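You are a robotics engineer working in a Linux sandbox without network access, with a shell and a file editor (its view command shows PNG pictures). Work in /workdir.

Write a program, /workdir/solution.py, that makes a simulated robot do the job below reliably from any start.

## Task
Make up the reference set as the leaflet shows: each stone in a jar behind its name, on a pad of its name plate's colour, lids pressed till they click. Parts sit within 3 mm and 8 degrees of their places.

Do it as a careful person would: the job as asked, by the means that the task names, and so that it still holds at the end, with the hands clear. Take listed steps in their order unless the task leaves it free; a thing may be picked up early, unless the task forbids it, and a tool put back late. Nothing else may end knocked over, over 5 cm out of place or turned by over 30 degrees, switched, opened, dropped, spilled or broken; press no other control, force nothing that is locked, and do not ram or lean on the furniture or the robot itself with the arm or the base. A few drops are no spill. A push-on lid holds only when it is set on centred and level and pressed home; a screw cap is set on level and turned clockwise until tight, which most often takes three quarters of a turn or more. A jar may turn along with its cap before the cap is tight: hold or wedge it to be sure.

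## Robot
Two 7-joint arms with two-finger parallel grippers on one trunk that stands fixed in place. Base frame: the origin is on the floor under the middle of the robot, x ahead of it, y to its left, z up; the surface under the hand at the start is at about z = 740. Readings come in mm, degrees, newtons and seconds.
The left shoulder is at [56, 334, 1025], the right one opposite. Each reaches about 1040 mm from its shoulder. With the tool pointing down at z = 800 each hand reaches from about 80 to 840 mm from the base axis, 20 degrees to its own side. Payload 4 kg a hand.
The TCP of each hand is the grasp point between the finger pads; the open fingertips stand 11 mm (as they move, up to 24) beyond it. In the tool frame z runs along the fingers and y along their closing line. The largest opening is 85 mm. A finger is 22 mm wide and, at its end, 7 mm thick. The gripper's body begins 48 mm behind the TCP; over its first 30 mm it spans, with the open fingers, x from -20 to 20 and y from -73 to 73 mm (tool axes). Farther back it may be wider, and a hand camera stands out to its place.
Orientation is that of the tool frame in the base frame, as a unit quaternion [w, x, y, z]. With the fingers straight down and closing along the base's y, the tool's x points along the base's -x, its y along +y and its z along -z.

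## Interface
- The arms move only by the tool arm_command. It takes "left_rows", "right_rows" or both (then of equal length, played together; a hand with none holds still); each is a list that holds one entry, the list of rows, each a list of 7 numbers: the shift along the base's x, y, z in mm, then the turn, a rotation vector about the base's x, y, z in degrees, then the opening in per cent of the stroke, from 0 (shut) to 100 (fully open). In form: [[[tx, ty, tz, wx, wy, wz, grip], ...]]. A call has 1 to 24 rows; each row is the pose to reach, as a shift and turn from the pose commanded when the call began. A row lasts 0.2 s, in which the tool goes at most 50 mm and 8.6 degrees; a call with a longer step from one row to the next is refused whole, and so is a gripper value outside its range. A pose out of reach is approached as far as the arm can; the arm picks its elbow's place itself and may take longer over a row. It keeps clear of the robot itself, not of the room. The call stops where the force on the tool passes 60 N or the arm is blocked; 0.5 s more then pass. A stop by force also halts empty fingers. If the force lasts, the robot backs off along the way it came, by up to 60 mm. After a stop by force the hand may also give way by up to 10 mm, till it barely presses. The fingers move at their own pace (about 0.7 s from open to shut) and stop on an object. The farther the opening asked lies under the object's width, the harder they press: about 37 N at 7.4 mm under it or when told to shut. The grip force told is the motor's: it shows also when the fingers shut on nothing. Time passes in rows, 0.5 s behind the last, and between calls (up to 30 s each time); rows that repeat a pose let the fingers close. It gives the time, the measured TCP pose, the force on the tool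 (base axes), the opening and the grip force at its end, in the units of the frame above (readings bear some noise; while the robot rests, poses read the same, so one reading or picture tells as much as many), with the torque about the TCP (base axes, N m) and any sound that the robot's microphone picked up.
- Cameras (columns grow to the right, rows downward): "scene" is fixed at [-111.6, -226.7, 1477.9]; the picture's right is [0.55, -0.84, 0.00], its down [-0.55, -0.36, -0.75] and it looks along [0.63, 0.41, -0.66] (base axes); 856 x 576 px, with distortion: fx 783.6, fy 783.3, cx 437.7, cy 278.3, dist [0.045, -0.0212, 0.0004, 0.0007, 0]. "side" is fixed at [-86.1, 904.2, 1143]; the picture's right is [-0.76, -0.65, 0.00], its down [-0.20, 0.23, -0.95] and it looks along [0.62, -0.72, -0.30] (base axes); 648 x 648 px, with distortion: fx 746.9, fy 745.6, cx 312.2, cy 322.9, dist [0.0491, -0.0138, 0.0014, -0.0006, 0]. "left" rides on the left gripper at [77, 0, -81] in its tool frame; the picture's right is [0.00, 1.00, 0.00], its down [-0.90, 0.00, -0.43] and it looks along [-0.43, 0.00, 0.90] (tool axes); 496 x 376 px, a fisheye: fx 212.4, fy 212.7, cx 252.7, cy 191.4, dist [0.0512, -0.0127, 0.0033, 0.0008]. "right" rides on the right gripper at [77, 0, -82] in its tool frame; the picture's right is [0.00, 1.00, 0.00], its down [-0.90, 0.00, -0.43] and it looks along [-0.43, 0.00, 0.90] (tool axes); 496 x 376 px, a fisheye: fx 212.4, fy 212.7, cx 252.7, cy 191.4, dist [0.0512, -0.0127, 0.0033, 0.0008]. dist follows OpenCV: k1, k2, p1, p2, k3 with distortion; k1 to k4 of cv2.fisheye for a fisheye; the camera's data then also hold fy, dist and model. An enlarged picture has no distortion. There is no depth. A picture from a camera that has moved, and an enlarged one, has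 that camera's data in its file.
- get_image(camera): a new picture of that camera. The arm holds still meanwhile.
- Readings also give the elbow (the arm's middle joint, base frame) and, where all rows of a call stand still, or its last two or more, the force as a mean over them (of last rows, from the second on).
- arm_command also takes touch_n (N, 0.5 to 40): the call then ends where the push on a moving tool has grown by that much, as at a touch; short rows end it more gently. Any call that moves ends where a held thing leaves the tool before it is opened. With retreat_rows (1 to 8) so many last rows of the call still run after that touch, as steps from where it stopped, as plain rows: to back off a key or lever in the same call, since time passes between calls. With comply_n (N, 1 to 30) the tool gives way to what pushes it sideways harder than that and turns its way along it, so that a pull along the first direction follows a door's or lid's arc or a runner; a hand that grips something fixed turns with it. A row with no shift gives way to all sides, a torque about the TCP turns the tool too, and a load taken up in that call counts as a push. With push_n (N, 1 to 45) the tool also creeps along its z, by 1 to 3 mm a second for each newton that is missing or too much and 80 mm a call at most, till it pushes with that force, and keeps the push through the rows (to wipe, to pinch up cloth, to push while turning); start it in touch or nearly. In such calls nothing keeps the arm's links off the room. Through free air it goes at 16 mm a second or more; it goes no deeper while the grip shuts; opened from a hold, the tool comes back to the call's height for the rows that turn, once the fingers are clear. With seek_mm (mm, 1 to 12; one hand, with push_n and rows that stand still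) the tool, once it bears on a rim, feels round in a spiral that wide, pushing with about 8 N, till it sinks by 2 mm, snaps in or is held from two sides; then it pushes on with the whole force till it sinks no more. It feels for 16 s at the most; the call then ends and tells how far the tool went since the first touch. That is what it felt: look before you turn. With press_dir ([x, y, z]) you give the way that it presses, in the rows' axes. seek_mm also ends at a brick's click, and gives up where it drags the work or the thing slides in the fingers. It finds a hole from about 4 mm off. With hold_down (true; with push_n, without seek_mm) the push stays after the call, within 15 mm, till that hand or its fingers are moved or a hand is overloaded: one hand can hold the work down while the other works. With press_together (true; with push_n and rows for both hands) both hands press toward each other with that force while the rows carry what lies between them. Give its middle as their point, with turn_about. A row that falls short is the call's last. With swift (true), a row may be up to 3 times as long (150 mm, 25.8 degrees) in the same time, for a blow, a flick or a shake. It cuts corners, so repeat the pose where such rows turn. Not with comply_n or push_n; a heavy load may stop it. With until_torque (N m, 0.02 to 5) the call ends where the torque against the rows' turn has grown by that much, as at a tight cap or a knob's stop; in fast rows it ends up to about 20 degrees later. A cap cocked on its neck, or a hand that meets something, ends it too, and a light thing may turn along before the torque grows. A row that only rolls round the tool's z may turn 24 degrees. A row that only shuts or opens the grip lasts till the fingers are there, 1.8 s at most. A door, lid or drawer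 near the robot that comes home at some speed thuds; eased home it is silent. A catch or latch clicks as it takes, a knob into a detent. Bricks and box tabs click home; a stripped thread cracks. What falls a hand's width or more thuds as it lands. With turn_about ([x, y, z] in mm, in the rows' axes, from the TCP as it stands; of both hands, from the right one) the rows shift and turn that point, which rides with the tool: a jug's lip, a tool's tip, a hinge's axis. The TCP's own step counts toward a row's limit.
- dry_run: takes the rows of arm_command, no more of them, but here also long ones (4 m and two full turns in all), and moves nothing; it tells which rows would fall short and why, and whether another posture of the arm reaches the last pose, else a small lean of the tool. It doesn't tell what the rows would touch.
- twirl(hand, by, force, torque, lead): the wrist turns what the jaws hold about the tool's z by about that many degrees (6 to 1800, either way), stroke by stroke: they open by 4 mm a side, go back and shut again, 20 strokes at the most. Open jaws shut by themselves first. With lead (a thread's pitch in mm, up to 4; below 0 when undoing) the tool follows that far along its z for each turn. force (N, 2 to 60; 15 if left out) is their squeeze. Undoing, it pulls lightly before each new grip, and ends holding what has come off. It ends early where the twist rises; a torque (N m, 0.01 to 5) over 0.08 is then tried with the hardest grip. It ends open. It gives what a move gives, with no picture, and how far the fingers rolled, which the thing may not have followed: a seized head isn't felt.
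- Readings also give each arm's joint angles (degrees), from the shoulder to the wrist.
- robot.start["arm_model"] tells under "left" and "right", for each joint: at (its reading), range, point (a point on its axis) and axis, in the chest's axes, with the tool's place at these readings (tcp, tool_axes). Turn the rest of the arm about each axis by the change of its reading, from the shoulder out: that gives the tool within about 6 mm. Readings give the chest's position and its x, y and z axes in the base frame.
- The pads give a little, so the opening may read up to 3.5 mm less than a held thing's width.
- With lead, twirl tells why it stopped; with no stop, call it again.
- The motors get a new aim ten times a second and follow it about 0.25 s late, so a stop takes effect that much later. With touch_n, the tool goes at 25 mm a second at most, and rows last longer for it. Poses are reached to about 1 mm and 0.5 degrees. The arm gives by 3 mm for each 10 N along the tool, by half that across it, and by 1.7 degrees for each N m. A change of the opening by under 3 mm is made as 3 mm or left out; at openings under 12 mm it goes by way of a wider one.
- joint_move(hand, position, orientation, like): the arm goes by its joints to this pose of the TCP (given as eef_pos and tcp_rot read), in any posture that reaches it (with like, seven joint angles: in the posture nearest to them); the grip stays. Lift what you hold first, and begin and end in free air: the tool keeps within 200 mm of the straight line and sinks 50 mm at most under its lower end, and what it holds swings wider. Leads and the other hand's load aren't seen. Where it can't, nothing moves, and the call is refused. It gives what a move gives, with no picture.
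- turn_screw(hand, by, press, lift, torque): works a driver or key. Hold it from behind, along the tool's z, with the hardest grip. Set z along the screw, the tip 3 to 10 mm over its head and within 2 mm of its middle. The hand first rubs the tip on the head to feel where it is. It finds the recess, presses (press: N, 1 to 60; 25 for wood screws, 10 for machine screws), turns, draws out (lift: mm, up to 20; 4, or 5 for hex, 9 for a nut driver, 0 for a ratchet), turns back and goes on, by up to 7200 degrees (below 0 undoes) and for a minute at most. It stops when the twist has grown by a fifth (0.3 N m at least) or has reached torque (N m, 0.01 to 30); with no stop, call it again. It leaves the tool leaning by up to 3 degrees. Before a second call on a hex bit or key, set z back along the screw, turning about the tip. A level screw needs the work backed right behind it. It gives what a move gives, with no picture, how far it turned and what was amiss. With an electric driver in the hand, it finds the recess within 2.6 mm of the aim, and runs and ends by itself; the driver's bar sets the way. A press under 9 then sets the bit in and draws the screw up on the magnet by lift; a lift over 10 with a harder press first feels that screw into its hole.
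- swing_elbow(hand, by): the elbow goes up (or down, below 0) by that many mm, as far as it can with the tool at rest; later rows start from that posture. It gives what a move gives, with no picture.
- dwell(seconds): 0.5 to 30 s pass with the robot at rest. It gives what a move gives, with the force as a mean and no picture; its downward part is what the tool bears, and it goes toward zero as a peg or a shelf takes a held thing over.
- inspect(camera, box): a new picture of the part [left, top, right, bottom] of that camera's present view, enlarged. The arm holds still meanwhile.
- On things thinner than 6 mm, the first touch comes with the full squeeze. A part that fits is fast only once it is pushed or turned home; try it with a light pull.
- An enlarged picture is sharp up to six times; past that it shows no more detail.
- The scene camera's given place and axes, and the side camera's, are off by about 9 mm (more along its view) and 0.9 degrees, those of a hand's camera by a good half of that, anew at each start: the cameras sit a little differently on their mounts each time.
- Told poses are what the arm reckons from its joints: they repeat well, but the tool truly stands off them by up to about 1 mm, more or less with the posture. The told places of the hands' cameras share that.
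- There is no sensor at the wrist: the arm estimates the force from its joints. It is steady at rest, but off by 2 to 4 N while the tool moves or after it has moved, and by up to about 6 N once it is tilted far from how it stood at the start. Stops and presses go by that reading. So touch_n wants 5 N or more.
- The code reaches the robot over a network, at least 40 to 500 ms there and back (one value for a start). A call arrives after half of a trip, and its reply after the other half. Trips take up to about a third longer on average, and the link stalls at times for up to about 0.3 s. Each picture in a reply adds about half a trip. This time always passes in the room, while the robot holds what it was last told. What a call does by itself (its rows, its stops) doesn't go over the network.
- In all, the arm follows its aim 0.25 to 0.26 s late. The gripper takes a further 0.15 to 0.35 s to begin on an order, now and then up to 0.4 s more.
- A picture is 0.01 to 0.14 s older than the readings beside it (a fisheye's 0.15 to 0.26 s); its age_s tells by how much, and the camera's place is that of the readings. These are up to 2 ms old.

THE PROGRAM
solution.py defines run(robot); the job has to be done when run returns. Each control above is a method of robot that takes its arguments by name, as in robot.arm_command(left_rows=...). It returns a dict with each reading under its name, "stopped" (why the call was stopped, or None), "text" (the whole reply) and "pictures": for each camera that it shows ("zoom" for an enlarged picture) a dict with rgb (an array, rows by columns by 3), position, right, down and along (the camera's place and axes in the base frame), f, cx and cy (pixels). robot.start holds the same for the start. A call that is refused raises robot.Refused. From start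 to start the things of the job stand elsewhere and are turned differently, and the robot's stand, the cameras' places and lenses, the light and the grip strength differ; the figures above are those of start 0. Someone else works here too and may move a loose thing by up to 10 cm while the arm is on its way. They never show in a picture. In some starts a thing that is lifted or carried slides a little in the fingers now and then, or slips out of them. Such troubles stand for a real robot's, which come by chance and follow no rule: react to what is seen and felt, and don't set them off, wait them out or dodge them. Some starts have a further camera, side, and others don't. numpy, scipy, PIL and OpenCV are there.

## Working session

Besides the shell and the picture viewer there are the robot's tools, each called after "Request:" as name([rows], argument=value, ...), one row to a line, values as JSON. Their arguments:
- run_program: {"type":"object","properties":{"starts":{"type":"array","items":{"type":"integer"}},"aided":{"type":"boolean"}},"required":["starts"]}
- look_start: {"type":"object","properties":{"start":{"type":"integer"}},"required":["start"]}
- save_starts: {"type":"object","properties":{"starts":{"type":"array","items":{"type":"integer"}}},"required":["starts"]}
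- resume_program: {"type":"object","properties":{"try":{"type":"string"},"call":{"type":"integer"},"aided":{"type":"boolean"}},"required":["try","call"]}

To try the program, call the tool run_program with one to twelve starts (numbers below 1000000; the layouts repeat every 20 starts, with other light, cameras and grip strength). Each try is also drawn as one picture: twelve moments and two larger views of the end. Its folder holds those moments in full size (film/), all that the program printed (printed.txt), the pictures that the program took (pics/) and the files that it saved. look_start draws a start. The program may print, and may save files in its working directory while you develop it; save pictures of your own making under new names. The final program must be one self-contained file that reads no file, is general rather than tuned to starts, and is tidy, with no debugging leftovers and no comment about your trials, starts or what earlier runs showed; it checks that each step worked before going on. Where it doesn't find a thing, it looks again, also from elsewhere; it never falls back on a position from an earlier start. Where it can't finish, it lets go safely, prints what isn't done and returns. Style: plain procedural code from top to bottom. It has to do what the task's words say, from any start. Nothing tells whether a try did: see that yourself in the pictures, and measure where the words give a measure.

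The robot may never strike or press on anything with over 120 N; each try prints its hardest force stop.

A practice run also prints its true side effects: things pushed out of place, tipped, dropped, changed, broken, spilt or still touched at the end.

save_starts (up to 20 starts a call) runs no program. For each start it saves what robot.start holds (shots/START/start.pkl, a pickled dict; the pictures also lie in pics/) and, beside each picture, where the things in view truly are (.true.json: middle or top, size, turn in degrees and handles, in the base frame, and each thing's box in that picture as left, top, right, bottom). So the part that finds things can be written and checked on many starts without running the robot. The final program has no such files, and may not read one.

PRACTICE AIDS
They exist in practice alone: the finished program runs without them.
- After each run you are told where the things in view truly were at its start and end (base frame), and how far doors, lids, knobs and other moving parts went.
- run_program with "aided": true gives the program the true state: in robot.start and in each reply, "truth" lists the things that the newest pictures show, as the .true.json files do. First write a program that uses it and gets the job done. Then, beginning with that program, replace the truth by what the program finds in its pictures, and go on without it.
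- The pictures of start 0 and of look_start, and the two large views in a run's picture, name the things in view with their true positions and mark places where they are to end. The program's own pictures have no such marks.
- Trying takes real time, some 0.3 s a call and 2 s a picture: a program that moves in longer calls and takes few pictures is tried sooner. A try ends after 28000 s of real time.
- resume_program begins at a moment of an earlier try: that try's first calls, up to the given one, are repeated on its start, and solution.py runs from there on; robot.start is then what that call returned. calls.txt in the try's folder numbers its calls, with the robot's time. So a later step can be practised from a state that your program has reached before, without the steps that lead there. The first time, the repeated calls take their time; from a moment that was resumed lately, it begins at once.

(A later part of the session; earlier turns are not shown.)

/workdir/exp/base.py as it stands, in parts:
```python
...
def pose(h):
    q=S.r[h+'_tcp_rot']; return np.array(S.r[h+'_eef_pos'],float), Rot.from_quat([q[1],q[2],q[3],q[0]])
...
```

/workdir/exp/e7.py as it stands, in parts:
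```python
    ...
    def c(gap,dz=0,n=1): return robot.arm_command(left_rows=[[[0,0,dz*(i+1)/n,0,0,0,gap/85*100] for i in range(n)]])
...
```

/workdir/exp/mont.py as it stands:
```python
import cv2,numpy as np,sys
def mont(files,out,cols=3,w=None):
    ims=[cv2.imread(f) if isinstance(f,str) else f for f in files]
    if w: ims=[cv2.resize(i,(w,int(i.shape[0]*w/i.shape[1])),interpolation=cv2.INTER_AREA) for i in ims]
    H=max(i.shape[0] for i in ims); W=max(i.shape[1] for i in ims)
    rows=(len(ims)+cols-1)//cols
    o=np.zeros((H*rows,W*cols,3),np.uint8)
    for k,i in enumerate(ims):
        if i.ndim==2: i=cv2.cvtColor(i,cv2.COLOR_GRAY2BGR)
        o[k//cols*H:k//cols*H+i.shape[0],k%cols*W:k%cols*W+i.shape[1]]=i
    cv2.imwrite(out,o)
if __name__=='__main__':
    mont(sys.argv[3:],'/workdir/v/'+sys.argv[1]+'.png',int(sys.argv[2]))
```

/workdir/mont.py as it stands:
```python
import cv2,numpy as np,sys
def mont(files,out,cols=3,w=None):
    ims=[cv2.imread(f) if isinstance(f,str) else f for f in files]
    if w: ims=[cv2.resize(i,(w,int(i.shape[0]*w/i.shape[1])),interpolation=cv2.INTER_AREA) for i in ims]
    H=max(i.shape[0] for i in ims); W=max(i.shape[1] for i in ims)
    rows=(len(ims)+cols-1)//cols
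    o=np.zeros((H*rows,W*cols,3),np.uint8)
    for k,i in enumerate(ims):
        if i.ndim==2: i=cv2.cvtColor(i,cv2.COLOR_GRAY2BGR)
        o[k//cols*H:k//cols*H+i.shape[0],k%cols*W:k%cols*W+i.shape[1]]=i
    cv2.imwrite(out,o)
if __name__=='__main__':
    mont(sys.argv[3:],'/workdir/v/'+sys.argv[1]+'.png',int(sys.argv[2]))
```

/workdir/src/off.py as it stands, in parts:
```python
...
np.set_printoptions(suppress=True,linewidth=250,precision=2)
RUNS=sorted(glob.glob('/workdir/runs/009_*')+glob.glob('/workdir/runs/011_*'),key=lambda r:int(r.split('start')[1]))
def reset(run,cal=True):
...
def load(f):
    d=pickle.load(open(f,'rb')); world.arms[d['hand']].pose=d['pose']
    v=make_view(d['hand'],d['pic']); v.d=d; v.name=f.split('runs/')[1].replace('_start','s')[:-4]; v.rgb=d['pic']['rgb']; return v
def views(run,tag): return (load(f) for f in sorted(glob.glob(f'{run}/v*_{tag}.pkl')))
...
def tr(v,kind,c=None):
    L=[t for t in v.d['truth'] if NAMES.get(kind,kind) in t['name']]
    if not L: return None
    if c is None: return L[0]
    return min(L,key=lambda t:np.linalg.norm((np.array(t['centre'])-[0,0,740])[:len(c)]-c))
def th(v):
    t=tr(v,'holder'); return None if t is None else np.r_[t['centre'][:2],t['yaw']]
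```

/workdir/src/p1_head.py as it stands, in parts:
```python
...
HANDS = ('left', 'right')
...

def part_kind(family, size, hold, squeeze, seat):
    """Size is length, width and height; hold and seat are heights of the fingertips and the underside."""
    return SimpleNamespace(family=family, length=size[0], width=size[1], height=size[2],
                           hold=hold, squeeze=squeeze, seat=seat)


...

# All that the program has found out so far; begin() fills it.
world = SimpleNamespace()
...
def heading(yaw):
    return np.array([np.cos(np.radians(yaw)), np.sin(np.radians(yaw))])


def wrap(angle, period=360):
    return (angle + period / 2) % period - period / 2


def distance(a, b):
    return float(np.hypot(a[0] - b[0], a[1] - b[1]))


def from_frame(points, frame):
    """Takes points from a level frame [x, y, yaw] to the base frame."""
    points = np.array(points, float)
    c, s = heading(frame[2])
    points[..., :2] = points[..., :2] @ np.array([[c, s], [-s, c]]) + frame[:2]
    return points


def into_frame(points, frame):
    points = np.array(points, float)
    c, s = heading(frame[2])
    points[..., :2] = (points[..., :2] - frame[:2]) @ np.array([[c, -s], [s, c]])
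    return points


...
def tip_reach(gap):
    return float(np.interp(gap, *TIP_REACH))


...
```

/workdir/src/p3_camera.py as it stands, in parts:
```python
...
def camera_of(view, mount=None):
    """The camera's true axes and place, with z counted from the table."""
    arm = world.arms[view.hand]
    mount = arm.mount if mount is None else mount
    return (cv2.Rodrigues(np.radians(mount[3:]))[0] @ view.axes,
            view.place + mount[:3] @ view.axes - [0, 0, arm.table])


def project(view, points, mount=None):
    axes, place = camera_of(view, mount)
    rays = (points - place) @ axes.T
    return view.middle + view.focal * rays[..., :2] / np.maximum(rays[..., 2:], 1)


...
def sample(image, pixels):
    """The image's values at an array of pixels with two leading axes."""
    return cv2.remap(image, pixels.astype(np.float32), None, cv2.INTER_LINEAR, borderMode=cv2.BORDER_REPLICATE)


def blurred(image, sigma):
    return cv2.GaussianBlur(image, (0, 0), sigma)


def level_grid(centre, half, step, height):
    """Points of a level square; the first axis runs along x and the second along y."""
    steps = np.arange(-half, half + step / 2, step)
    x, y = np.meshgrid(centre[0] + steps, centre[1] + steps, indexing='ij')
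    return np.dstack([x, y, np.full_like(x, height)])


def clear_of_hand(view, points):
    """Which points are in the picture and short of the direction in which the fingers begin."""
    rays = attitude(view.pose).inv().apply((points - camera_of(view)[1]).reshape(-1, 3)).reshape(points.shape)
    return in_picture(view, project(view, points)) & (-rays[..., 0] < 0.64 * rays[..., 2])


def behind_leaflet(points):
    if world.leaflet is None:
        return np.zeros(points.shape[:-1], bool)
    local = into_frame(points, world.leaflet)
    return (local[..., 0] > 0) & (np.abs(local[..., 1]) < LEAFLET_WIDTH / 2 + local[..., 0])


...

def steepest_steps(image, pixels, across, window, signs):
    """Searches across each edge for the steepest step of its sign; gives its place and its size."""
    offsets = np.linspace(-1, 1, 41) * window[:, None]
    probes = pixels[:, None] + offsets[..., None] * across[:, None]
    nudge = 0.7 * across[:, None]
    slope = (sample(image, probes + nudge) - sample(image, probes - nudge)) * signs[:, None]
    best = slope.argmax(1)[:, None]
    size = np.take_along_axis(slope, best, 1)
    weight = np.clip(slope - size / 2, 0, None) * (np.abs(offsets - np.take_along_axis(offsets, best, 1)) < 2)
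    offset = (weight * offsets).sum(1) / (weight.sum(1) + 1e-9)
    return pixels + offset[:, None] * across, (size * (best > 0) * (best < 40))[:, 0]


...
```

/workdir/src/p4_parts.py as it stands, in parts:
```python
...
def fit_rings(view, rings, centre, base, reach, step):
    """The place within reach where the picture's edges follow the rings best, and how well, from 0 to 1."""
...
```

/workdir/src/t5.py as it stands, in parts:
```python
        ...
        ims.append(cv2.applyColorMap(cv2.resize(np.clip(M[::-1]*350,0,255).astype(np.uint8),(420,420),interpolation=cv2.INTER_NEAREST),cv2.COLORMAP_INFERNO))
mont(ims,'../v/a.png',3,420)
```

```bash
cd /workdir/src; python - <<'E'
s=open('p1_head.py').read()
a=s.index('def part_kind'); b=s.index('# All that the program')
s=s[:a]+'''# Radius and height of the circular edges that show on each round part.
RINGS = {'jar': ((16.5, 22), (16.5, 5), (20, 5), (20, 16), (22.4, 16), (20, 0)),
         'pad': ((16, 21.5), (12.2, 20.5), (13, 22), (11.5, 18), (16, 0)),
         'lid': ((22.8, 21.5), (20.4, 8.5), (23, 8.5), (20.4, 21.3), (23, 0))}


def part_kind(family, size, tint, hold, seat):
    """Size is length, width and height; tint is the colour against the table's; hold is the height of the
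    fingertips when they grip it, and seat that of its underside in the finished set."""
    return SimpleNamespace(family=family, length=size[0], width=size[1], height=size[2], tint=np.array(tint),
                           hold=hold, seat=seat)


KINDS = {'jar': part_kind('jar', (45, 45, 22), (0.03, 0.03), 11.5, 16),
         'white pad': part_kind('pad', (32, 32, 22), (0.11, 0.05), 12, 20),
         'black pad': part_kind('pad', (32, 32, 22), (0.1, 0.1), 12, 20),
         'jade': part_kind('stone', (22, 17, 12), (-0.3, -0.2), 1, 38),
         'amber': part_kind('stone', (21, 19, 13), (0.43, -0.93), 1, 38),
         'lapis': part_kind('stone', (20, 20, 11), (-0.09, 0.63), 1, 38),
         'agate': part_kind('stone', (22, 16, 12), (0.76, -0.15), 1, 38),
         'lid': part_kind('lid', (46, 46, 24), (0.05, 0.06), 7, 32)}

'''+s[b:]
open('p1_head.py','w').write(s)
E
cat >> p4_parts.py <<'E'


# ---------------------------------------------------------------- measuring stones

def tint_of(view):
    return view.colour - world.arms[view.hand].table_colour


def likeness(tint, kind):
    """One where the tint is the stone's own, and zero or less where it is the table's or another stone's."""
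    along = tint @ kind.tint / (kind.tint @ kind.tint)
    return along - np.abs(tint @ (kind.tint[::-1] * [1, -1])) / (kind.tint @ kind.tint)


def stone_surface(kind):
    """Points on a cabochon: an oval with a low upright wall and a dome above it."""
    around = np.radians(np.arange(0, 360, 5))
    levels = [(BOT, 0),(1,BZ)] + [(np.cos(rise)**PW, WALL + (1-WALL) * np.sin(rise)**PW) for rise in np.radians(np.arange(0, 71, 10))]
    return np.vstack([np.c_[scale * kind.length / 2 * np.cos(around), scale * kind.width / 2 * np.sin(around),
                            np.full(len(around), level * kind.height)] for scale, level in levels])
BOT,BZ,WALL,PW=1,0,.35,1

def stone_outline(view, kind, centre, base):
    """The outline in the picture of the patch of this stone's colour that lies nearest to the centre."""
    middle = project(view, np.r_[centre[:2], base + kind.height / 2])
    scale = view.focal / np.linalg.norm(camera_of(view)[1] - [*centre[:2], base])
    fine = cv2.resize(likeness(tint_of(view), kind).astype(np.float32), None, fx=3, fy=3, interpolation=cv2.INTER_CUBIC)
    patches, _ = cv2.findContours((fine > LEVEL).astype(np.uint8), cv2.RETR_EXTERNAL, cv2.CHAIN_APPROX_NONE)
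    patches = [(patch[:, 0] - 1) / 3 for patch in patches if cv2.contourArea(patch) > 100 * (3 * scale) ** 2]
    return min(patches, key=lambda patch: distance(patch.mean(0), middle), default=None), scale
LEVEL=.4

def fit_stone(view, kind, centre, base):
    """A stone's level frame [x, y, yaw] and the misfit of its outline in mm, or None if it isn't there."""
    outline, scale = stone_outline(view, kind, centre, base)
    if outline is None:
        return None, np.inf
    ways, surface = heading(np.arange(0, 360, 5)), stone_surface(kind) + [0, 0, base]
    extent = (outline @ ways).max(0)

    def errors(x):
        return ((project(view, from_frame(surface, x[:3])) @ ways).max(0) - extent) / scale + x[3]

    best = min((least_squares(errors, [*centre[:2], yaw, 0], x_scale=[1, 1, 20, 1]) for yaw in (0, 60, 120)),
               key=lambda fit: fit.cost)
    return best.x[:3], np.abs(best.fun).mean() + abs(best.x[3]) / 3
E
cat >> off.py <<'E'
def table_colour(run):
    for h in HANDS:
        C=[]
        for v in views(run,'survey'):
            if v.hand==h:
                g=level_grid(camera_of(v)[1][:2],200,4,0); C.append(sample(v.colour,project(v,g))[clear_of_hand(v,g)])
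        world.arms[h].table_colour=np.median(np.vstack(C),0)
_reset=reset
def reset(run,cal=True):
    _reset(run,cal); table_colour(run)
E
cat > t9.py <<'E'
from off import *
import off
D=[]
for run in RUNS:
    reset(run)
    for tag in('close','done','lifted','held'):
        for v in views(run,tag):
            K=KINDS[v.d['kind']]
            if K.family!='stone': continue
            b=0 if tag=='close' else K.seat if tag=='done' else v.pose[2]-740-K.hold-tip_reach(K.width)
            t=tr(v,v.d['kind'])
            if t is None or np.linalg.norm(np.array(t['centre'])-[*v.d['centre'][:2],740+b+K.height/2])>4: continue
            D.append((tag,v,K,b,t,SimpleNamespace(**vars(world.arms[v.hand]))))
for d in D: d[1].rgb=d[1].rgb
pickle.dump(D,open('/tmp/stones.pkl','wb'))
R={}
for tag,v,K,b,t,arm in D:
    world.arms[v.hand]=arm
    f,m=fit_stone(v,K,v.d['centre'],b)
    if f is None: print('none',v.name); continue
    R.setdefault((tag,v.d['kind']),[]).append([*into_frame(f[:2]-t['centre'][:2],[0,0,v.pose[3]]),wrap(f[2]-t['yaw'],180),m])
for k in sorted(R):
    A=np.array(R[k]); print(k,len(A),A.mean(0),A.std(0),np.abs(A).max(0))
E
export OMP_NUM_THREADS=1 OPENBLAS_NUM_THREADS=1; time python t9.py
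```

```text
('close', 'agate') 16 [ 0.85  0.24 -0.97  0.08] [0.42 0.45 0.63 0.02] [1.55 1.67 2.72 0.13]
('close', 'amber') 16 [0.86 0.05 0.05 0.19] [0.54 0.47 4.37 0.02] [1.8  1.02 9.76 0.22]
('close', 'jade') 15 [0.95 0.18 0.32 0.11] [0.62 0.53 0.86 0.02] [1.89 1.08 1.61 0.14]
('close', 'lapis') 16 [0.89 0.1  4.68 0.12] [ 0.34  0.35 48.6   0.01] [ 1.38  0.79 88.44  0.13]
('done', 'agate') 15 [1.17 0.22 1.1  0.36] [0.38 0.44 3.54 0.13] [1.87 0.98 8.28 0.74]
('done', 'amber') 16 [ 1.    0.25 -4.21  0.19] [0.59 0.49 8.8  0.03] [ 2.04  1.02 19.76  0.24]
('done', 'jade') 14 [ 1.29  0.27 -1.77  0.22] [0.59 0.44 2.22 0.05] [2.04 1.08 6.42 0.35]
('done', 'lapis') 14 [ 1.29  0.05 11.99  0.15] [ 0.44  0.48 45.9   0.03] [ 2.14  0.89 81.82  0.21]
('held', 'agate') 15 [0.66 0.16 0.48 0.26] [0.75 0.75 3.14 0.17] [2.15 1.39 9.07 0.86]
('held', 'amber') 16 [0.83 0.29 2.32 0.43] [0.6  0.62 7.89 0.19] [ 1.69  1.7  20.75  0.78]
('held', 'jade') 15 [ 0.98  0.06 -1.11  0.33] [0.56 0.2  4.23 0.18] [ 2.21  0.48 14.02  0.65]
('held', 'lapis') 16 [ 1.23  0.06 -5.31  0.24] [ 0.51  0.53 44.66  0.08] [ 2.02  0.89 76.66  0.43]
('lifted', 'agate') 15 [ 0.94  0.12 -0.4   0.31] [0.48 0.48 2.39 0.15] [1.89 1.26 5.25 0.62]
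('lifted', 'amber') 16 [ 0.8   0.19 -2.16  0.45] [0.78 0.48 3.81 0.24] [ 1.94  1.13 13.31  1.21]
('lifted', 'jade') 15 [ 1.03  0.16 -0.99  0.3 ] [0.53 0.4  1.8  0.14] [1.91 0.8  3.43 0.52]
('lifted', 'lapis') 16 [ 1.25  0.15 -2.47  0.25] [ 0.47  0.45 38.72  0.09] [ 1.97  0.81 71.62  0.48]
real	0m24.297s
user	0m19.191s
sys	0m3.691s
```

```bash
cd /workdir/src; cat > t10.py <<'E'
from off import *
D=pickle.load(open('/tmp/stones.pkl','rb')); ims=[]
for tg,kind in (('close','amber'),('done','amber'),('close','jade')):
  n=0
  for tag,v,K,b,t,arm in D:
    if tag!=tg or v.d['kind']!=kind: continue
    world.arms[v.hand]=arm
    f,m=fit_stone(v,K,v.d['centre'],b); e=wrap(f[2]-t['yaw'],180)
    if kind=='amber' and abs(e)<4: continue
    o,sc=stone_outline(v,K,v.d['centre'],b); c=o.mean(0); k=460/(30*sc)
    M=np.array([[k,0,230-k*c[0]],[0,k,230-k*c[1]]]); im=cv2.warpAffine(v.rgb[...,::-1],M,(460,460),flags=cv2.INTER_CUBIC)
    for p in o[::6]: cv2.circle(im,tuple(np.round((p-c)*k+230).astype(int)),1,(255,255,0))
    h=cv2.convexHull(np.round((project(v,from_frame(stone_surface(K)+[0,0,b],f))-c)*k+230).astype(np.int32))
    for p in h[:,0]: cv2.circle(im,tuple(p),1,(255,0,255))
    cv2.putText(im,f'{v.name} {e:.1f}',(5,20),0,.6,(255,255,255)); ims.append(im); n+=1
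    if n==4: break
mont(ims,'../v/a.png',4,460)
E
python t10.py
```

```text
Traceback (most recent call last):
  File "/workdir/src/t10.py", line 7, in <module>
    world.arms[v.hand]=arm
    ^^^^^^^^^^
AttributeError: 'types.SimpleNamespace' object has no attribute 'arms'
```

View /workdir/v/a.png

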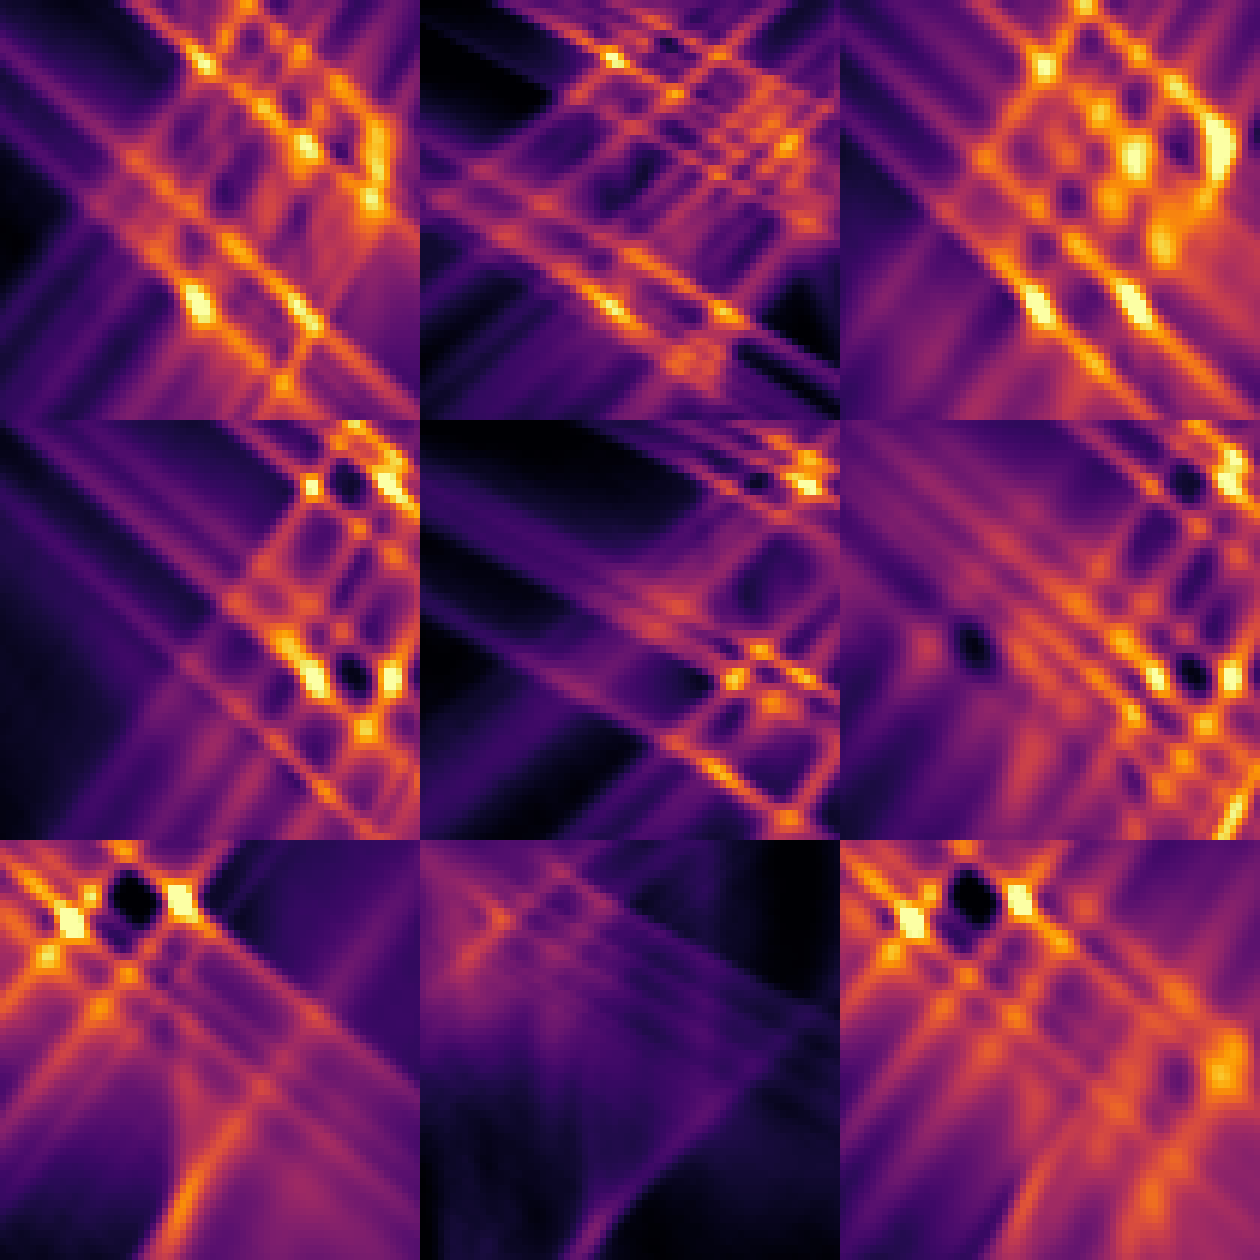

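```bash
cd /workdir/src; echo "world.arms={}" >> off.py; python t10.py
```

```text
(no output)
```

View /workdir/v/a.png

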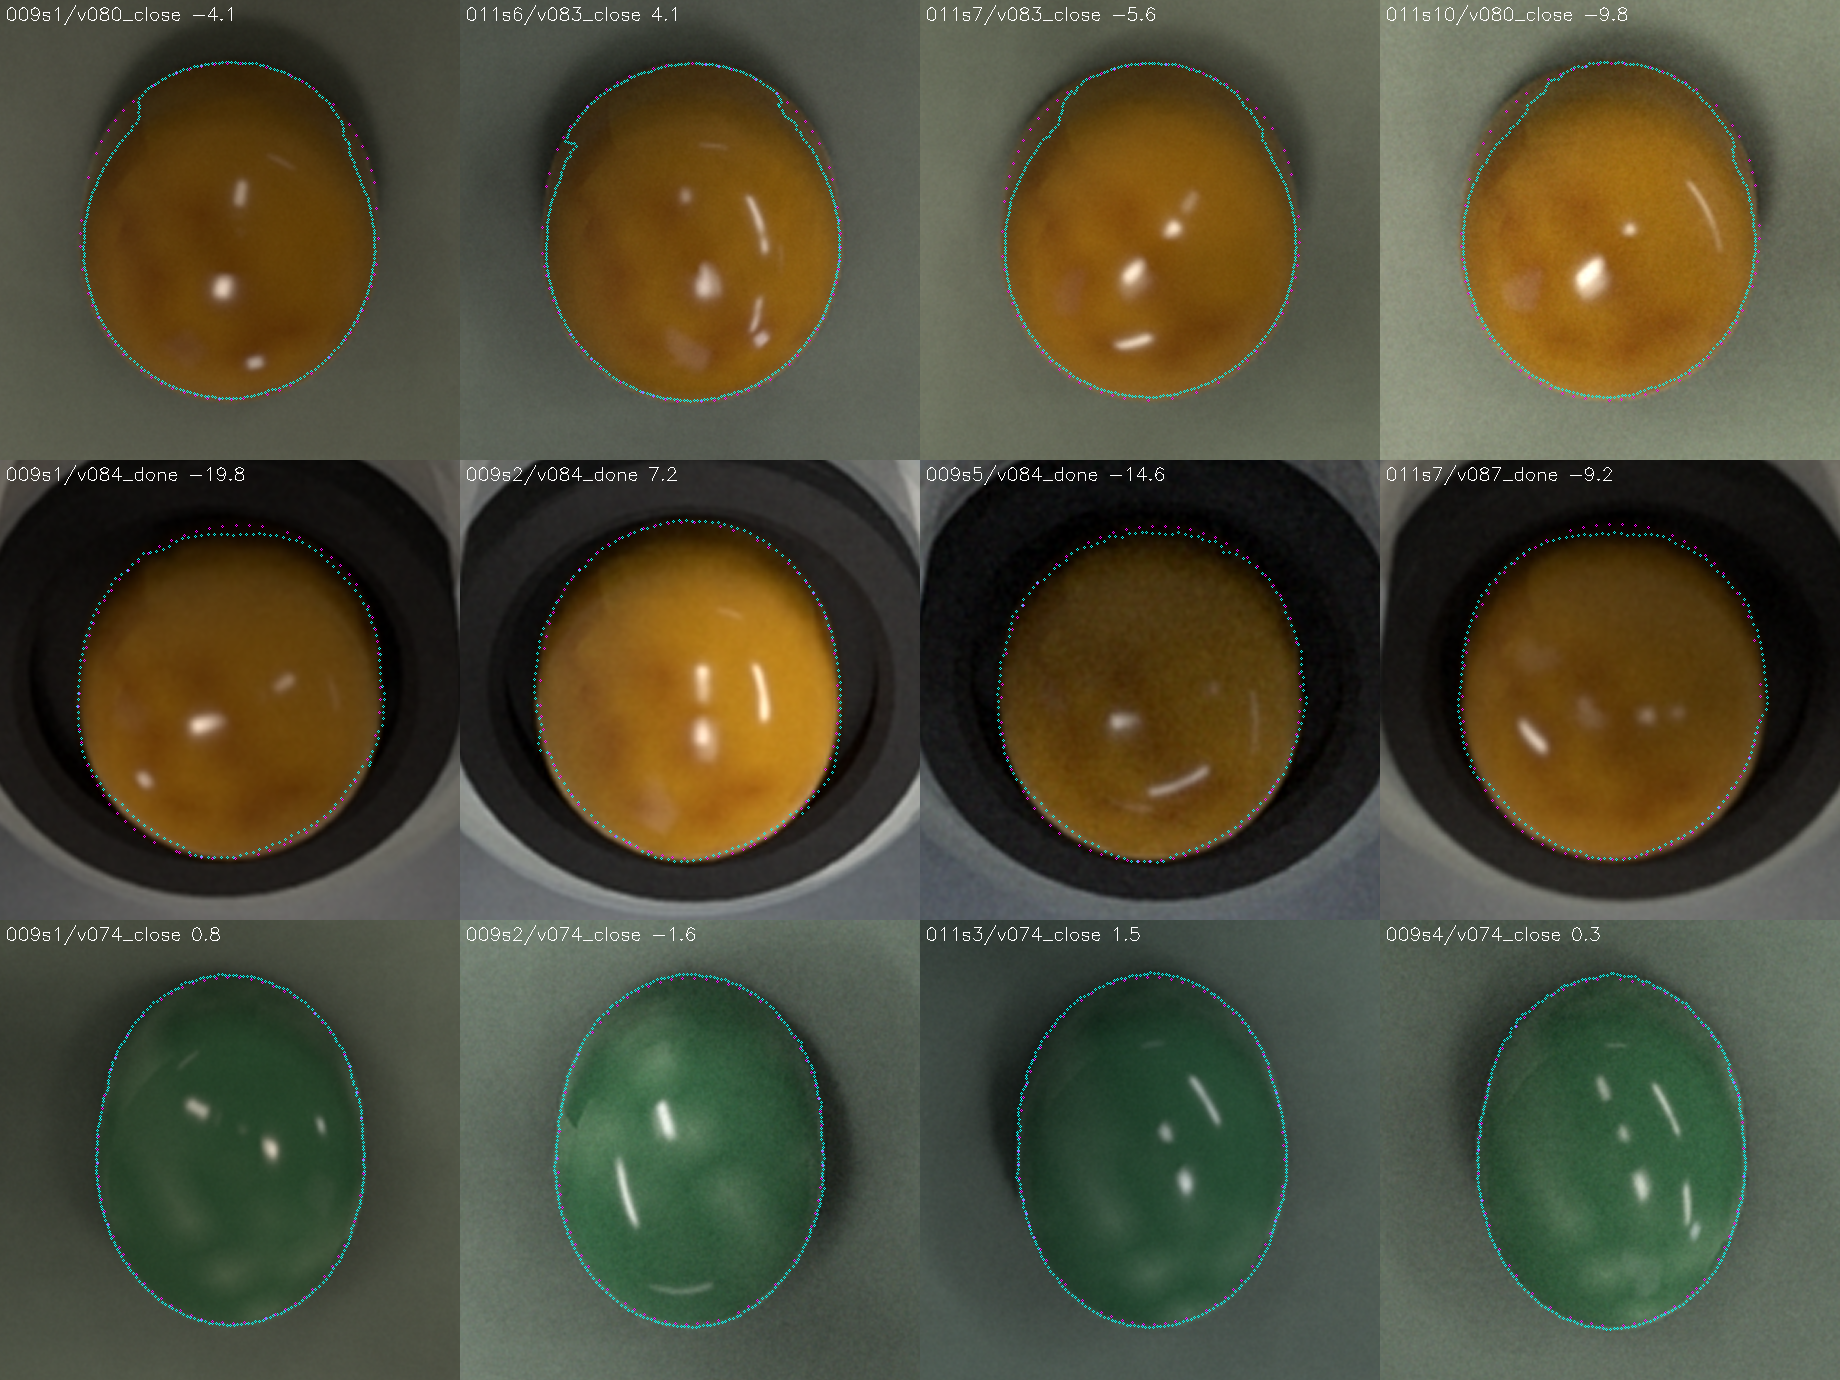

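```bash
cd /workdir/src; cat > t11.py <<'E'
from off import *
import off
D=pickle.load(open('/tmp/stones.pkl','rb'))
def ev(tags,**kw):
    vars(off).update(kw); R={}
    for tag,v,K,b,t,arm in D:
        if tag not in tags or v.d['kind']=='lapis': continue
        world.arms[v.hand]=arm
        f,m=fit_stone(v,K,v.d['centre'],b)
        if f is None: continue
        R.setdefault((tag,v.d['kind']),[]).append([into_frame(f[:2]-t['centre'][:2],[0,0,v.pose[3]])[0],wrap(f[2]-t['yaw'],180),m])
    print(kw,*[f'{k[0][:2]}-{k[1][:3]} x{np.mean(R[k],0)[0]:.2f} yaw{np.sqrt(np.mean(np.square(R[k]),0))[1]:.1f} m{np.mean(R[k],0)[2]:.2f} |' for k in sorted(R)])
for L in (.12,.2,.28): ev(('close','done'),LEVEL=L)
for B,Z,W,P in ((.85,.2,.45,1),(.8,.3,.5,1),(.85,.2,.5,.8),(.9,.15,.4,.8)): ev(('close','lifted'),LEVEL=.2,BOT=B,BZ=Z,WALL=W,PW=P)
E
export OMP_NUM_THREADS=1 OPENBLAS_NUM_THREADS=1; time python t11.py
```

```text
{'LEVEL': 0.12} cl-aga x0.79 yaw0.6 m0.15 | cl-amb x0.75 yaw2.1 m0.12 | cl-jad x0.52 yaw6.4 m0.42 | do-aga x1.22 yaw15.3 m1.01 | do-amb x1.07 yaw5.8 m0.27 | do-jad x1.27 yaw4.8 m0.31 |
{'LEVEL': 0.2} cl-aga x0.81 yaw0.7 m0.12 | cl-amb x0.78 yaw2.1 m0.09 | cl-jad x0.87 yaw1.9 m0.19 | do-aga x1.23 yaw10.1 m0.80 | do-amb x1.06 yaw6.4 m0.23 | do-jad x1.27 yaw3.8 m0.25 |
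{'LEVEL': 0.28} cl-aga x0.82 yaw0.8 m0.10 | cl-amb x0.80 yaw2.7 m0.10 | cl-jad x0.93 yaw1.0 m0.14 | do-aga x1.23 yaw8.6 m0.62 | do-amb x1.05 yaw7.6 m0.21 | do-jad x1.27 yaw2.9 m0.21 |
{'LEVEL': 0.2, 'BOT': 0.85, 'BZ': 0.2, 'WALL': 0.45, 'PW': 1} cl-aga x0.12 yaw0.7 m0.25 | cl-amb x0.03 yaw2.0 m0.23 | cl-jad x0.19 yaw1.7 m0.30 | li-aga x0.29 yaw7.8 m0.78 | li-amb x-0.20 yaw3.8 m0.38 | li-jad x0.19 yaw9.7 m0.56 |
{'LEVEL': 0.2, 'BOT': 0.8, 'BZ': 0.3, 'WALL': 0.5, 'PW': 1} cl-aga x-0.22 yaw0.7 m0.31 | cl-amb x-0.35 yaw1.8 m0.30 | cl-jad x-0.16 yaw1.6 m0.36 | li-aga x-0.23 yaw7.3 m0.79 | li-amb x-0.70 yaw3.4 m0.44 | li-jad x-0.33 yaw8.7 m0.58 |
{'LEVEL': 0.2, 'BOT': 0.85, 'BZ': 0.2, 'WALL': 0.5, 'PW': 0.8} cl-aga x-0.17 yaw0.7 m0.11 | cl-amb x-0.29 yaw2.0 m0.10 | cl-jad x-0.10 yaw1.9 m0.18 | li-aga x-0.17 yaw8.7 m0.72 | li-amb x-0.70 yaw4.6 m0.32 | li-jad x-0.27 yaw11.0 m0.50 |
{'LEVEL': 0.2, 'BOT': 0.9, 'BZ': 0.15, 'WALL': 0.4, 'PW': 0.8} cl-aga x0.13 yaw0.7 m0.14 | cl-amb x0.04 yaw2.2 m0.11 | cl-jad x0.20 yaw1.9 m0.20 | li-aga x0.26 yaw9.3 m0.76 | li-amb x-0.20 yaw4.7 m0.29 | li-jad x0.17 yaw11.4 m0.53 |
real	0m22.871s
user	0m22.044s
sys	0m0.917s
```

```bash
cd /workdir/src; python - <<'E'
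s=open('p4_parts.py').read()
a=s.index('def stone_surface')
s=s[:a]+'''def stone_surface(kind):
    """Points on a cabochon: an oval wall with a rounded foot, and a dome above it."""
    rises = np.radians(np.arange(0, 71, 10))
    levels = [(0.87, 0), (1, 0.17), *zip(np.cos(rises) ** 0.8, 0.45 + 0.55 * np.sin(rises) ** 0.8)]
    oval = heading(np.arange(0, 360, 3)).T * [kind.length / 2, kind.width / 2]
    return np.vstack([np.c_[scale * oval, np.full(len(oval), level * kind.height)] for scale, level in levels])

LEVEL=.35; FEAT=0; FS=.1
def fit_stone(view, kind, centre, base):
    """A stone's level frame [x, y, yaw] and the misfit of its outline in mm; None if it isn't there."""
    like = likeness(tint_of(view), kind).astype(np.float32)
    middle = project(view, np.r_[centre[:2], base + kind.height / 2])
    scale = view.focal / ((np.r_[centre[:2], base] - camera_of(view)[1]) @ view.axes[2])
    patches, _ = cv2.findContours((like > LEVEL).astype(np.uint8), cv2.RETR_EXTERNAL, cv2.CHAIN_APPROX_NONE)
    patches = [patch[:, 0] for patch in patches if cv2.contourArea(patch) > 100 * scale ** 2]
    if not patches:
        return None, np.inf
    ways, surface = heading(np.arange(0, 360, 4)), stone_surface(kind) + [0, 0, base]
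    extent = (min(patches, key=lambda patch: distance(patch.mean(0), middle)) @ ways).max(0)

    def errors(x):
        return ((project(view, from_frame(surface, x[:3])) @ ways).max(0) - extent) / scale + x[3]

    fit = min((least_squares(errors, [*centre[:2], yaw, 0], x_scale=[1, 1, 20, 1]) for yaw in (0, 60, 120)),
              key=lambda fit: fit.cost)
    feat = like if FEAT==0 else like*np.exp(view.light-5) if FEAT==1 else like*np.exp(view.light/2-2.5)
    for window in (1., 0.6):
        pixels = project(view, from_frame(surface, fit.x[:3]))
        edge, _ = steepest_steps(feat, pixels[(pixels @ ways).argmax(0)], ways.T, np.full(len(extent), window * scale), -np.ones(len(extent)))
        extent = (edge * ways.T).sum(1)
        fit = least_squares(errors, fit.x, x_scale=[1, 1, 20, 1], loss='cauchy', f_scale=FS)
    return fit.x[:3], np.abs(fit.fun).mean() + abs(fit.x[3]) / 3
'''
open('p4_parts.py','w').write(s)
s=open('t11.py').read(); s=s[:s.index('for L in')]+'''for F in (0,2,1):
  for FS in (.05,.15): ev(('close','done','lifted'),FEAT=F,FS=FS)
'''; open('t11.py','w').write(s.replace("x{np.mean(R[k],0)[0]:.2f}","x{np.mean(R[k],0)[0]:.1f}"))
E
export OMP_NUM_THREADS=1 OPENBLAS_NUM_THREADS=1; time python t11.py
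```

```text
{'FEAT': 0, 'FS': 0.05} cl-aga x-0.1 yaw0.5 m0.09 | cl-amb x-0.2 yaw1.4 m0.11 | cl-jad x0.1 yaw0.6 m0.11 | do-aga x0.3 yaw1.8 m0.26 | do-amb x0.1 yaw16.3 m0.24 | do-jad x0.3 yaw1.5 m0.19 | li-aga x-0.3 yaw0.5 m0.16 | li-amb x-0.5 yaw4.1 m0.22 | li-jad x-0.1 yaw1.5 m0.21 |
{'FEAT': 0, 'FS': 0.15} cl-aga x-0.1 yaw0.5 m0.09 | cl-amb x-0.2 yaw1.4 m0.11 | cl-jad x0.1 yaw0.6 m0.11 | do-aga x0.3 yaw2.7 m0.23 | do-amb x0.1 yaw19.8 m0.22 | do-jad x0.3 yaw1.6 m0.19 | li-aga x-0.3 yaw0.5 m0.16 | li-amb x-0.4 yaw3.5 m0.21 | li-jad x-0.0 yaw1.1 m0.20 |
{'FEAT': 2, 'FS': 0.05} cl-aga x-0.0 yaw0.5 m0.09 | cl-amb x-0.1 yaw1.1 m0.09 | cl-jad x0.1 yaw0.5 m0.10 | do-aga x0.1 yaw1.1 m0.13 | do-amb x0.0 yaw10.2 m0.20 | do-jad x0.3 yaw1.6 m0.18 | li-aga x-0.3 yaw0.5 m0.19 | li-amb x-0.4 yaw4.5 m0.20 | li-jad x0.0 yaw1.4 m0.20 |
{'FEAT': 2, 'FS': 0.15} cl-aga x-0.0 yaw0.4 m0.09 | cl-amb x-0.1 yaw1.2 m0.10 | cl-jad x0.1 yaw0.5 m0.09 | do-aga x0.1 yaw1.2 m0.12 | do-amb x0.1 yaw13.6 m0.20 | do-jad x0.3 yaw1.2 m0.16 | li-aga x-0.3 yaw0.5 m0.18 | li-amb x-0.4 yaw4.1 m0.19 | li-jad x0.0 yaw1.3 m0.19 |
{'FEAT': 1, 'FS': 0.05} cl-aga x0.0 yaw0.5 m0.09 | cl-amb x-0.1 yaw0.9 m0.08 | cl-jad x0.2 yaw0.4 m0.09 | do-aga x0.2 yaw2.3 m0.13 | do-amb x0.0 yaw7.1 m0.16 | do-jad x0.3 yaw1.0 m0.18 | li-aga x-0.2 yaw0.5 m0.21 | li-amb x-0.4 yaw2.5 m0.18 | li-jad x0.1 yaw0.9 m0.21 |
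{'FEAT': 1, 'FS': 0.15} cl-aga x0.0 yaw0.5 m0.09 | cl-amb x-0.1 yaw1.1 m0.08 | cl-jad x0.2 yaw0.4 m0.09 | do-aga x0.2 yaw1.0 m0.10 | do-amb x0.1 yaw11.9 m0.18 | do-jad x0.3 yaw1.0 m0.16 | li-aga x-0.2 yaw0.6 m0.21 | li-amb x-0.4 yaw2.2 m0.18 | li-jad x0.1 yaw0.6 m0.20 |
real	0m57.144s
user	0m53.307s
sys	0m3.039s
```

```bash
cd /workdir/src; python - <<'E'
s=open('p4_parts.py').read()
s=s.replace("LEVEL=.35; FEAT=0; FS=.1\n","\n").replace("like > LEVEL","like > 0.35").replace("f_scale=FS","f_scale=0.06")
s=s.replace("    feat = like if FEAT==0 else like*np.exp(view.light-5) if FEAT==1 else like*np.exp(view.light/2-2.5)\n","")
s=s.replace("""        edge, _ = steepest_steps(feat, pixels[(pixels @ ways).argmax(0)], ways.T, np.full(len(extent), window * scale), -np.ones(len(extent)))
""","""        edge, _ = steepest_steps(-like * np.exp(view.light), pixels[(pixels @ ways).argmax(0)], ways.T, window * scale)
""")
s+='''

# ---------------------------------------------------------------- finding the loose parts and the leaflet

@lru_cache(None)
def sector_stencils(radius):
    """For each of eight sectors: the mean just inside a circle less the mean just outside, at 2 mm a cell."""
    x, y, _ = level_grid((0, 0), 34, 2, 0).transpose(2, 0, 1)
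    out, sector = np.hypot(x, y) - radius, np.floor(np.arctan2(y, x) / (np.pi / 4) + 0.5) % 8
    inside, outside = (out > -12) & (out < -1), (out > 3) & (out < 10)
    return [((inside & (sector == k)) / (inside & (sector == k)).sum()
             - (outside & (sector == k)) / (outside & (sector == k)).sum()).astype(np.float32) for k in range(8)]


def disc_scores(image, radius):
    """How much higher the image is inside a circle than round it, nearly all the way round."""
    return np.sort([cv2.filter2D(image, -1, stencil) for stencil in sector_stencils(radius)], 0)[1:4].mean(0)


def peaks(scores, least):
    return np.argwhere((scores >= cv2.dilate(scores, np.ones((15, 15)))) & (scores > least))


def plain_view(view, points):
    """Which places on the table this picture shows well: steeply from above, and not behind something big."""
    eye = camera_of(view)[1]
    x, y, _ = np.moveaxis(into_frame(points, world.holder), -1, 0)
    plain = (np.abs(x) > HOLDER_SIZE[0] / 2 + 5) | (np.abs(y) > HOLDER_SIZE[1] / 2 + 5)
    plain &= np.linalg.norm(points[..., :2] - eye[:2], axis=-1) < 0.62 * eye[2]
    for way in range(0, 360, 90):
        plain &= clear_of_hand(view, points + [*(26 * heading(way)), 0])
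    return plain & ~behind_leaflet(points)


def find_parts(view):
    grid = level_grid(camera_of(view)[1], 270, 2, 10)
    pixels, plain = project(view, grid), plain_view(view, grid)
    tint, light = sample(blurred(tint_of(view), 1), pixels), sample(blurred(view.light, 1), pixels)
    found = []
    for name, kind in KINDS.items():
        if kind.family == 'stone':
            scores = disc_scores(np.clip(likeness(tint, kind), 0, 1).astype(np.float32), 9) * plain
            found += [(name, grid[i, j, :2], scores[i, j], 0,0,0,0) for i, j in peaks(scores, 0.3)]
    grey = np.clip(tint.min(2) / 2 + tint.mean(2) / 2, -0.02, 0.06).astype(np.float32)
    small, large = disc_scores(grey, 16), disc_scores(grey, 22.5)
    scores = np.maximum(small, large) * plain
    for i, j in peaks(scores, 0.008):
        fits = {family: fit_rings(view, rings, grid[i, j], 0, 8, 0.8) for family, rings in RINGS.items()}
        core = np.hypot(*np.moveaxis(grid[..., :2] - grid[i, j, :2], -1, 0))
        shade = np.median(light[core < 12]) - np.median(light[(core > 27) & (core < 35)])
        found.append(('round', grid[i, j, :2], small[i,j], large[i,j], shade, np.r_[np.percentile(tint[core < 17].mean(1), 25),np.median(tint[core < 12],0)], fits))
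    return found
'''
open('p4_parts.py','w').write(s)
s=open('p3_camera.py').read()
s=s.replace('''def steepest_steps(image, pixels, across, window, signs):
    """Searches across each edge for the steepest step of its sign; gives its place and its size."""
    offsets = np.linspace(-1, 1, 41) * window[:, None]
''','''def steepest_steps(image, pixels, across, window, signs=1):
    """Searches across each edge for the steepest step of its sign; gives its place and its size."""
    offsets = np.outer(window, np.linspace(-1, 1, 41)) * np.ones((len(pixels), 1))
''').replace("* signs[:, None]","* np.reshape(signs, (-1, 1))")
open('p3_camera.py','w').write(s)
E
cat > t12.py <<'E'
from off import *
from multiprocessing import Pool
cv2.setNumThreads(1)
def job(run):
    reset(run); out=[]
    for v in list(views(run,'survey'))+list(views(run,'scan')):
        if th(v) is not None: world.holder=th(v)
        T=[t for t in v.d['truth'] if 'holder' not in t['name'] and t['centre'][2]<755]
        F=find_parts(v); used=set()
        for t in T:
            c=np.array([*t['centre'][:2],10.]); m=[k for k,f in enumerate(F) if distance(f[1],c)<12]; used|=set(m)
            if not plain_view(v,np.array([c+[a,b,0] for a in(-6,6) for b in(-6,6)])).all(): continue
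            out.append((t['name'],v.name,c,[F[k] for k in m]))
        out+=[('extra',v.name,f[1],[f]) for k,f in enumerate(F) if k not in used]
    return out
t0=time.time()
with Pool(2) as p: O=sum(p.map(job,RUNS),[])
pickle.dump(O,open('/tmp/O.pkl','wb')); print(time.time()-t0)
E
cat > t13.py <<'E'
from off import *
O=pickle.load(open('/tmp/O.pkl','rb'))
P=lambda a:np.percentile(a,[0,2,50,98,100])
np.set_printoptions(precision=3)
for n in sorted({o[0] for o in O}):
    A=[o for o in O if o[0]==n]; print('##',n,len(A),'missed',[o[1] for o in A if not o[3]][:5],'multi',[(o[1],[f[0] for f in o[3]]) for o in A if len(o[3])>1][:3])
    if 'stone' in n: print(P([o[3][0][2] for o in A if o[3]]),P([distance(o[3][0][1],o[2]) for o in A if o[3]])); continue
    F=[(o,o[3][0]) for o in A if o[3] and o[3][0][0]=='round']
    print(' small',P([f[2] for o,f in F]),'large',P([f[3] for o,f in F]),'l-s',P([f[3]-f[2] for o,f in F]),'\n shade',P([f[4] for o,f in F]),'grey',P([f[5][0] for o,f in F]),'r-b',P([f[5][1]-f[5][2] for o,f in F]))
    for k in RINGS: print('  ',k,P([f[6][k][1] for o,f in F]),'err',P([distance(f[6][k][0],o[2]) for o,f in F]),'best',np.mean([max(RINGS,key=lambda q:f[6][q][1])==k for o,f in F]).round(3))
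E
export OMP_NUM_THREADS=1 OPENBLAS_NUM_THREADS=1; python t12.py; python t13.py
```

```text
95.9336211681366
## agate stone 108 missed [] multi [('009s1/v001_survey', ['agate', 'round']), ('009s1/v003_survey', ['agate', 'round']), ('009s1/v004_survey', ['agate', 'round'])]
[0.796 0.8   0.872 0.926 0.937] [0.281 0.295 1.644 4.29  4.609]
## amber stone 97 missed [] multi []
[0.744 0.754 0.856 0.899 0.905] [0.473 0.518 2.205 4.485 5.458]
## extra 390 missed [] multi []
 small [-0.009 -0.004  0.009  0.031  0.062] large [-0.01  -0.002  0.005  0.055  0.059] l-s [-0.04  -0.02  -0.006  0.048  0.052] 
 shade [-1.382 -0.765 -0.016  0.408  0.499] grey [-0.012 -0.006  0.046  0.071  0.079] r-b [-0.118 -0.058  0.009  0.102  0.112]
   jar [0.008 0.027 0.099 0.287 0.312] err [ 0.205  0.605  7.365 10.399 10.56 ] best 0.103
   pad [0.036 0.056 0.117 0.19  0.225] err [ 0.91   1.87   7.098 10.533 11.079] best 0.512
   lid [0.012 0.029 0.097 0.422 0.446] err [ 0.     0.684  6.371 10.433 10.58 ] best 0.385
## gem jar 305 missed ['009s1/v006_survey', '011s3/v025_scan', '009s5/v006_survey', '011s10/v025_scan', '011s11/v007_survey'] multi []
 small [-0.001  0.004  0.014  0.038  0.042] large [-0.003  0.004  0.021  0.032  0.035] l-s [-0.021 -0.016  0.006  0.023  0.031] 
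 shade [-0.11  -0.094 -0.05   0.496  0.555] grey [0.01  0.012 0.022 0.05  0.072] r-b [-0.036 -0.018 -0.002  0.019  0.026]
   jar [0.148 0.177 0.253 0.342 0.371] err [0.043 0.178 1.037 4.63  8.304] best 0.802
   pad [0.094 0.119 0.176 0.234 0.245] err [ 0.2    0.538  5.905 12.069 13.765] best 0.04
   lid [0.147 0.176 0.223 0.279 0.294] err [0.452 0.7   2.508 6.469 8.195] best 0.158
## jade stone 72 missed [] multi []
[0.766 0.814 0.883 0.942 0.944] [0.479 0.521 2.219 4.539 4.61 ]
## jar lid 274 missed [] multi []
 small [-0.008 -0.005  0.007  0.018  0.02 ] large [0.034 0.036 0.051 0.064 0.069] l-s [0.027 0.031 0.043 0.056 0.058] 
 shade [-0.104 -0.086  0.02   0.472  0.654] grey [0.029 0.036 0.045 0.06  0.082] r-b [-0.031 -0.013 -0.006  0.013  0.024]
   jar [0.155 0.177 0.22  0.289 0.32 ] err [0.215 0.524 2.911 6.872 7.489] best 0.0
   pad [0.089 0.103 0.127 0.179 0.243] err [ 2.567  3.842  7.013  9.683 13.037] best 0.0
   lid [0.23  0.252 0.326 0.429 0.461] err [0.085 0.199 0.756 2.265 4.001] best 1.0
## jar pad 286 missed [] multi []
 small [0.044 0.049 0.062 0.073 0.075] large [0.022 0.025 0.037 0.044 0.046] l-s [-0.042 -0.036 -0.026 -0.016 -0.01 ] 
 shade [-1.144 -1.098 -0.951  0.351  0.409] grey [0.056 0.063 0.074 0.086 0.089] r-b [-0.004 -0.002  0.018  0.072  0.074]
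   jar [0.194 0.199 0.23  0.268 0.278] err [0.06  0.165 1.148 4.851 5.898] best 0.287
   pad [0.176 0.189 0.25  0.317 0.349] err [0.018 0.149 1.457 5.418 7.192] best 0.713
   lid [0.122 0.129 0.159 0.195 0.203] err [0.362 0.809 4.935 7.928 8.325] best 0.0
## lapis stone 98 missed [] multi [('009s1/v002_survey', ['lapis', 'round']), ('009s1/v003_survey', ['lapis', 'round']), ('009s1/v049_scan', ['lapis', 'round'])]
[0.773 0.781 0.867 0.91  0.927] [0.137 0.31  1.774 4.076 5.282]
```

```bash
cd /workdir/src; cat > t14.py <<'E'
from off import *
O=pickle.load(open('/tmp/O.pkl','rb'))
def crop(o,txt):
    r,n=o[1].split('/'); run='/workdir/runs/'+r.replace('s','_start'); reset(run); v=load(f'{run}/{n}.pkl')
    g=level_grid(o[2],45,.4,10); im=sample(v.rgb,project(v,g))[...,::-1].copy()
    cv2.putText(im,o[1],(2,12),0,.42,(255,255,255)); cv2.putText(im,txt,(2,220),0,.42,(0,255,255)); return im
ims=[crop(o,'missed') for o in O if o[0]=='gem jar' and not o[3]][:8]
J=sorted([o for o in O if o[0]=='gem jar' and o[3]],key=lambda o:o[3][0][6]['jar'][1])[:8]
ims+=[crop(o,'jar %.2f l%.3f'%(o[3][0][6]['jar'][1],o[3][0][3])) for o in J]
E=[o for o in O if o[0]=='extra' and o[3][0][0]=='round' and o[3][0][3]<.033]
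E.sort(key=lambda o:-max(o[3][0][6][k][1] for k in RINGS))
ims+=[crop(o,'x %.2f %.2f s%.3f l%.3f'%(o[3][0][6]['jar'][1],o[3][0][6]['pad'][1],o[3][0][2],o[3][0][3])) for o in E[:32:2]]
print([ (o[1],o[3][0][:3]) for o in O if o[0]=='extra' and o[3][0][0]!='round'])
mont(ims,'../v/a.png',8,226)
E
python t14.py
```

```text
[('009s4/v055_scan', ('jade', array([828.22, 303.02]), np.float32(0.31536147))), ('011s6/v052_scan', ('jade', array([787.46, 166.39]), np.float32(0.33674768))), ('011s7/v107_scan', ('agate', array([779.  , -24.83]), np.float32(0.34622958))), ('011s8/v003_survey', ('agate', array([742.52, -98.01]), np.float32(0.34403157))), ('011s9/v107_scan', ('agate', array([837.6 , -30.31]), np.float32(0.6089441))), ('011s9/v107_scan', ('agate', array([837.6 ,  27.69]), np.float32(0.6280189))), ('011s10/v003_survey', ('agate', array([747.67,  41.9 ]), np.float32(0.33263662))), ('011s13/v003_survey', ('agate', array([745.52, -36.46]), np.float32(0.33371726))), ('011s13/v007_survey', ('jade', array([619.05,  -0.13]), np.float32(0.3446606))), ('011s13/v049_scan', ('agate', array([750.67, 124.3 ]), np.float32(0.31009415))), ('011s14/v049_scan', ('agate', array([784.79, -34.9 ]), np.float32(0.31010464))), ('011s14/v085_scan', ('jade', array([777.52,  96.34]), np.float32(0.3349186))), ('011s14/v085_scan', ('jade', array([ 781.52, -101.66]), np.float32(0.30329692)))]
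```

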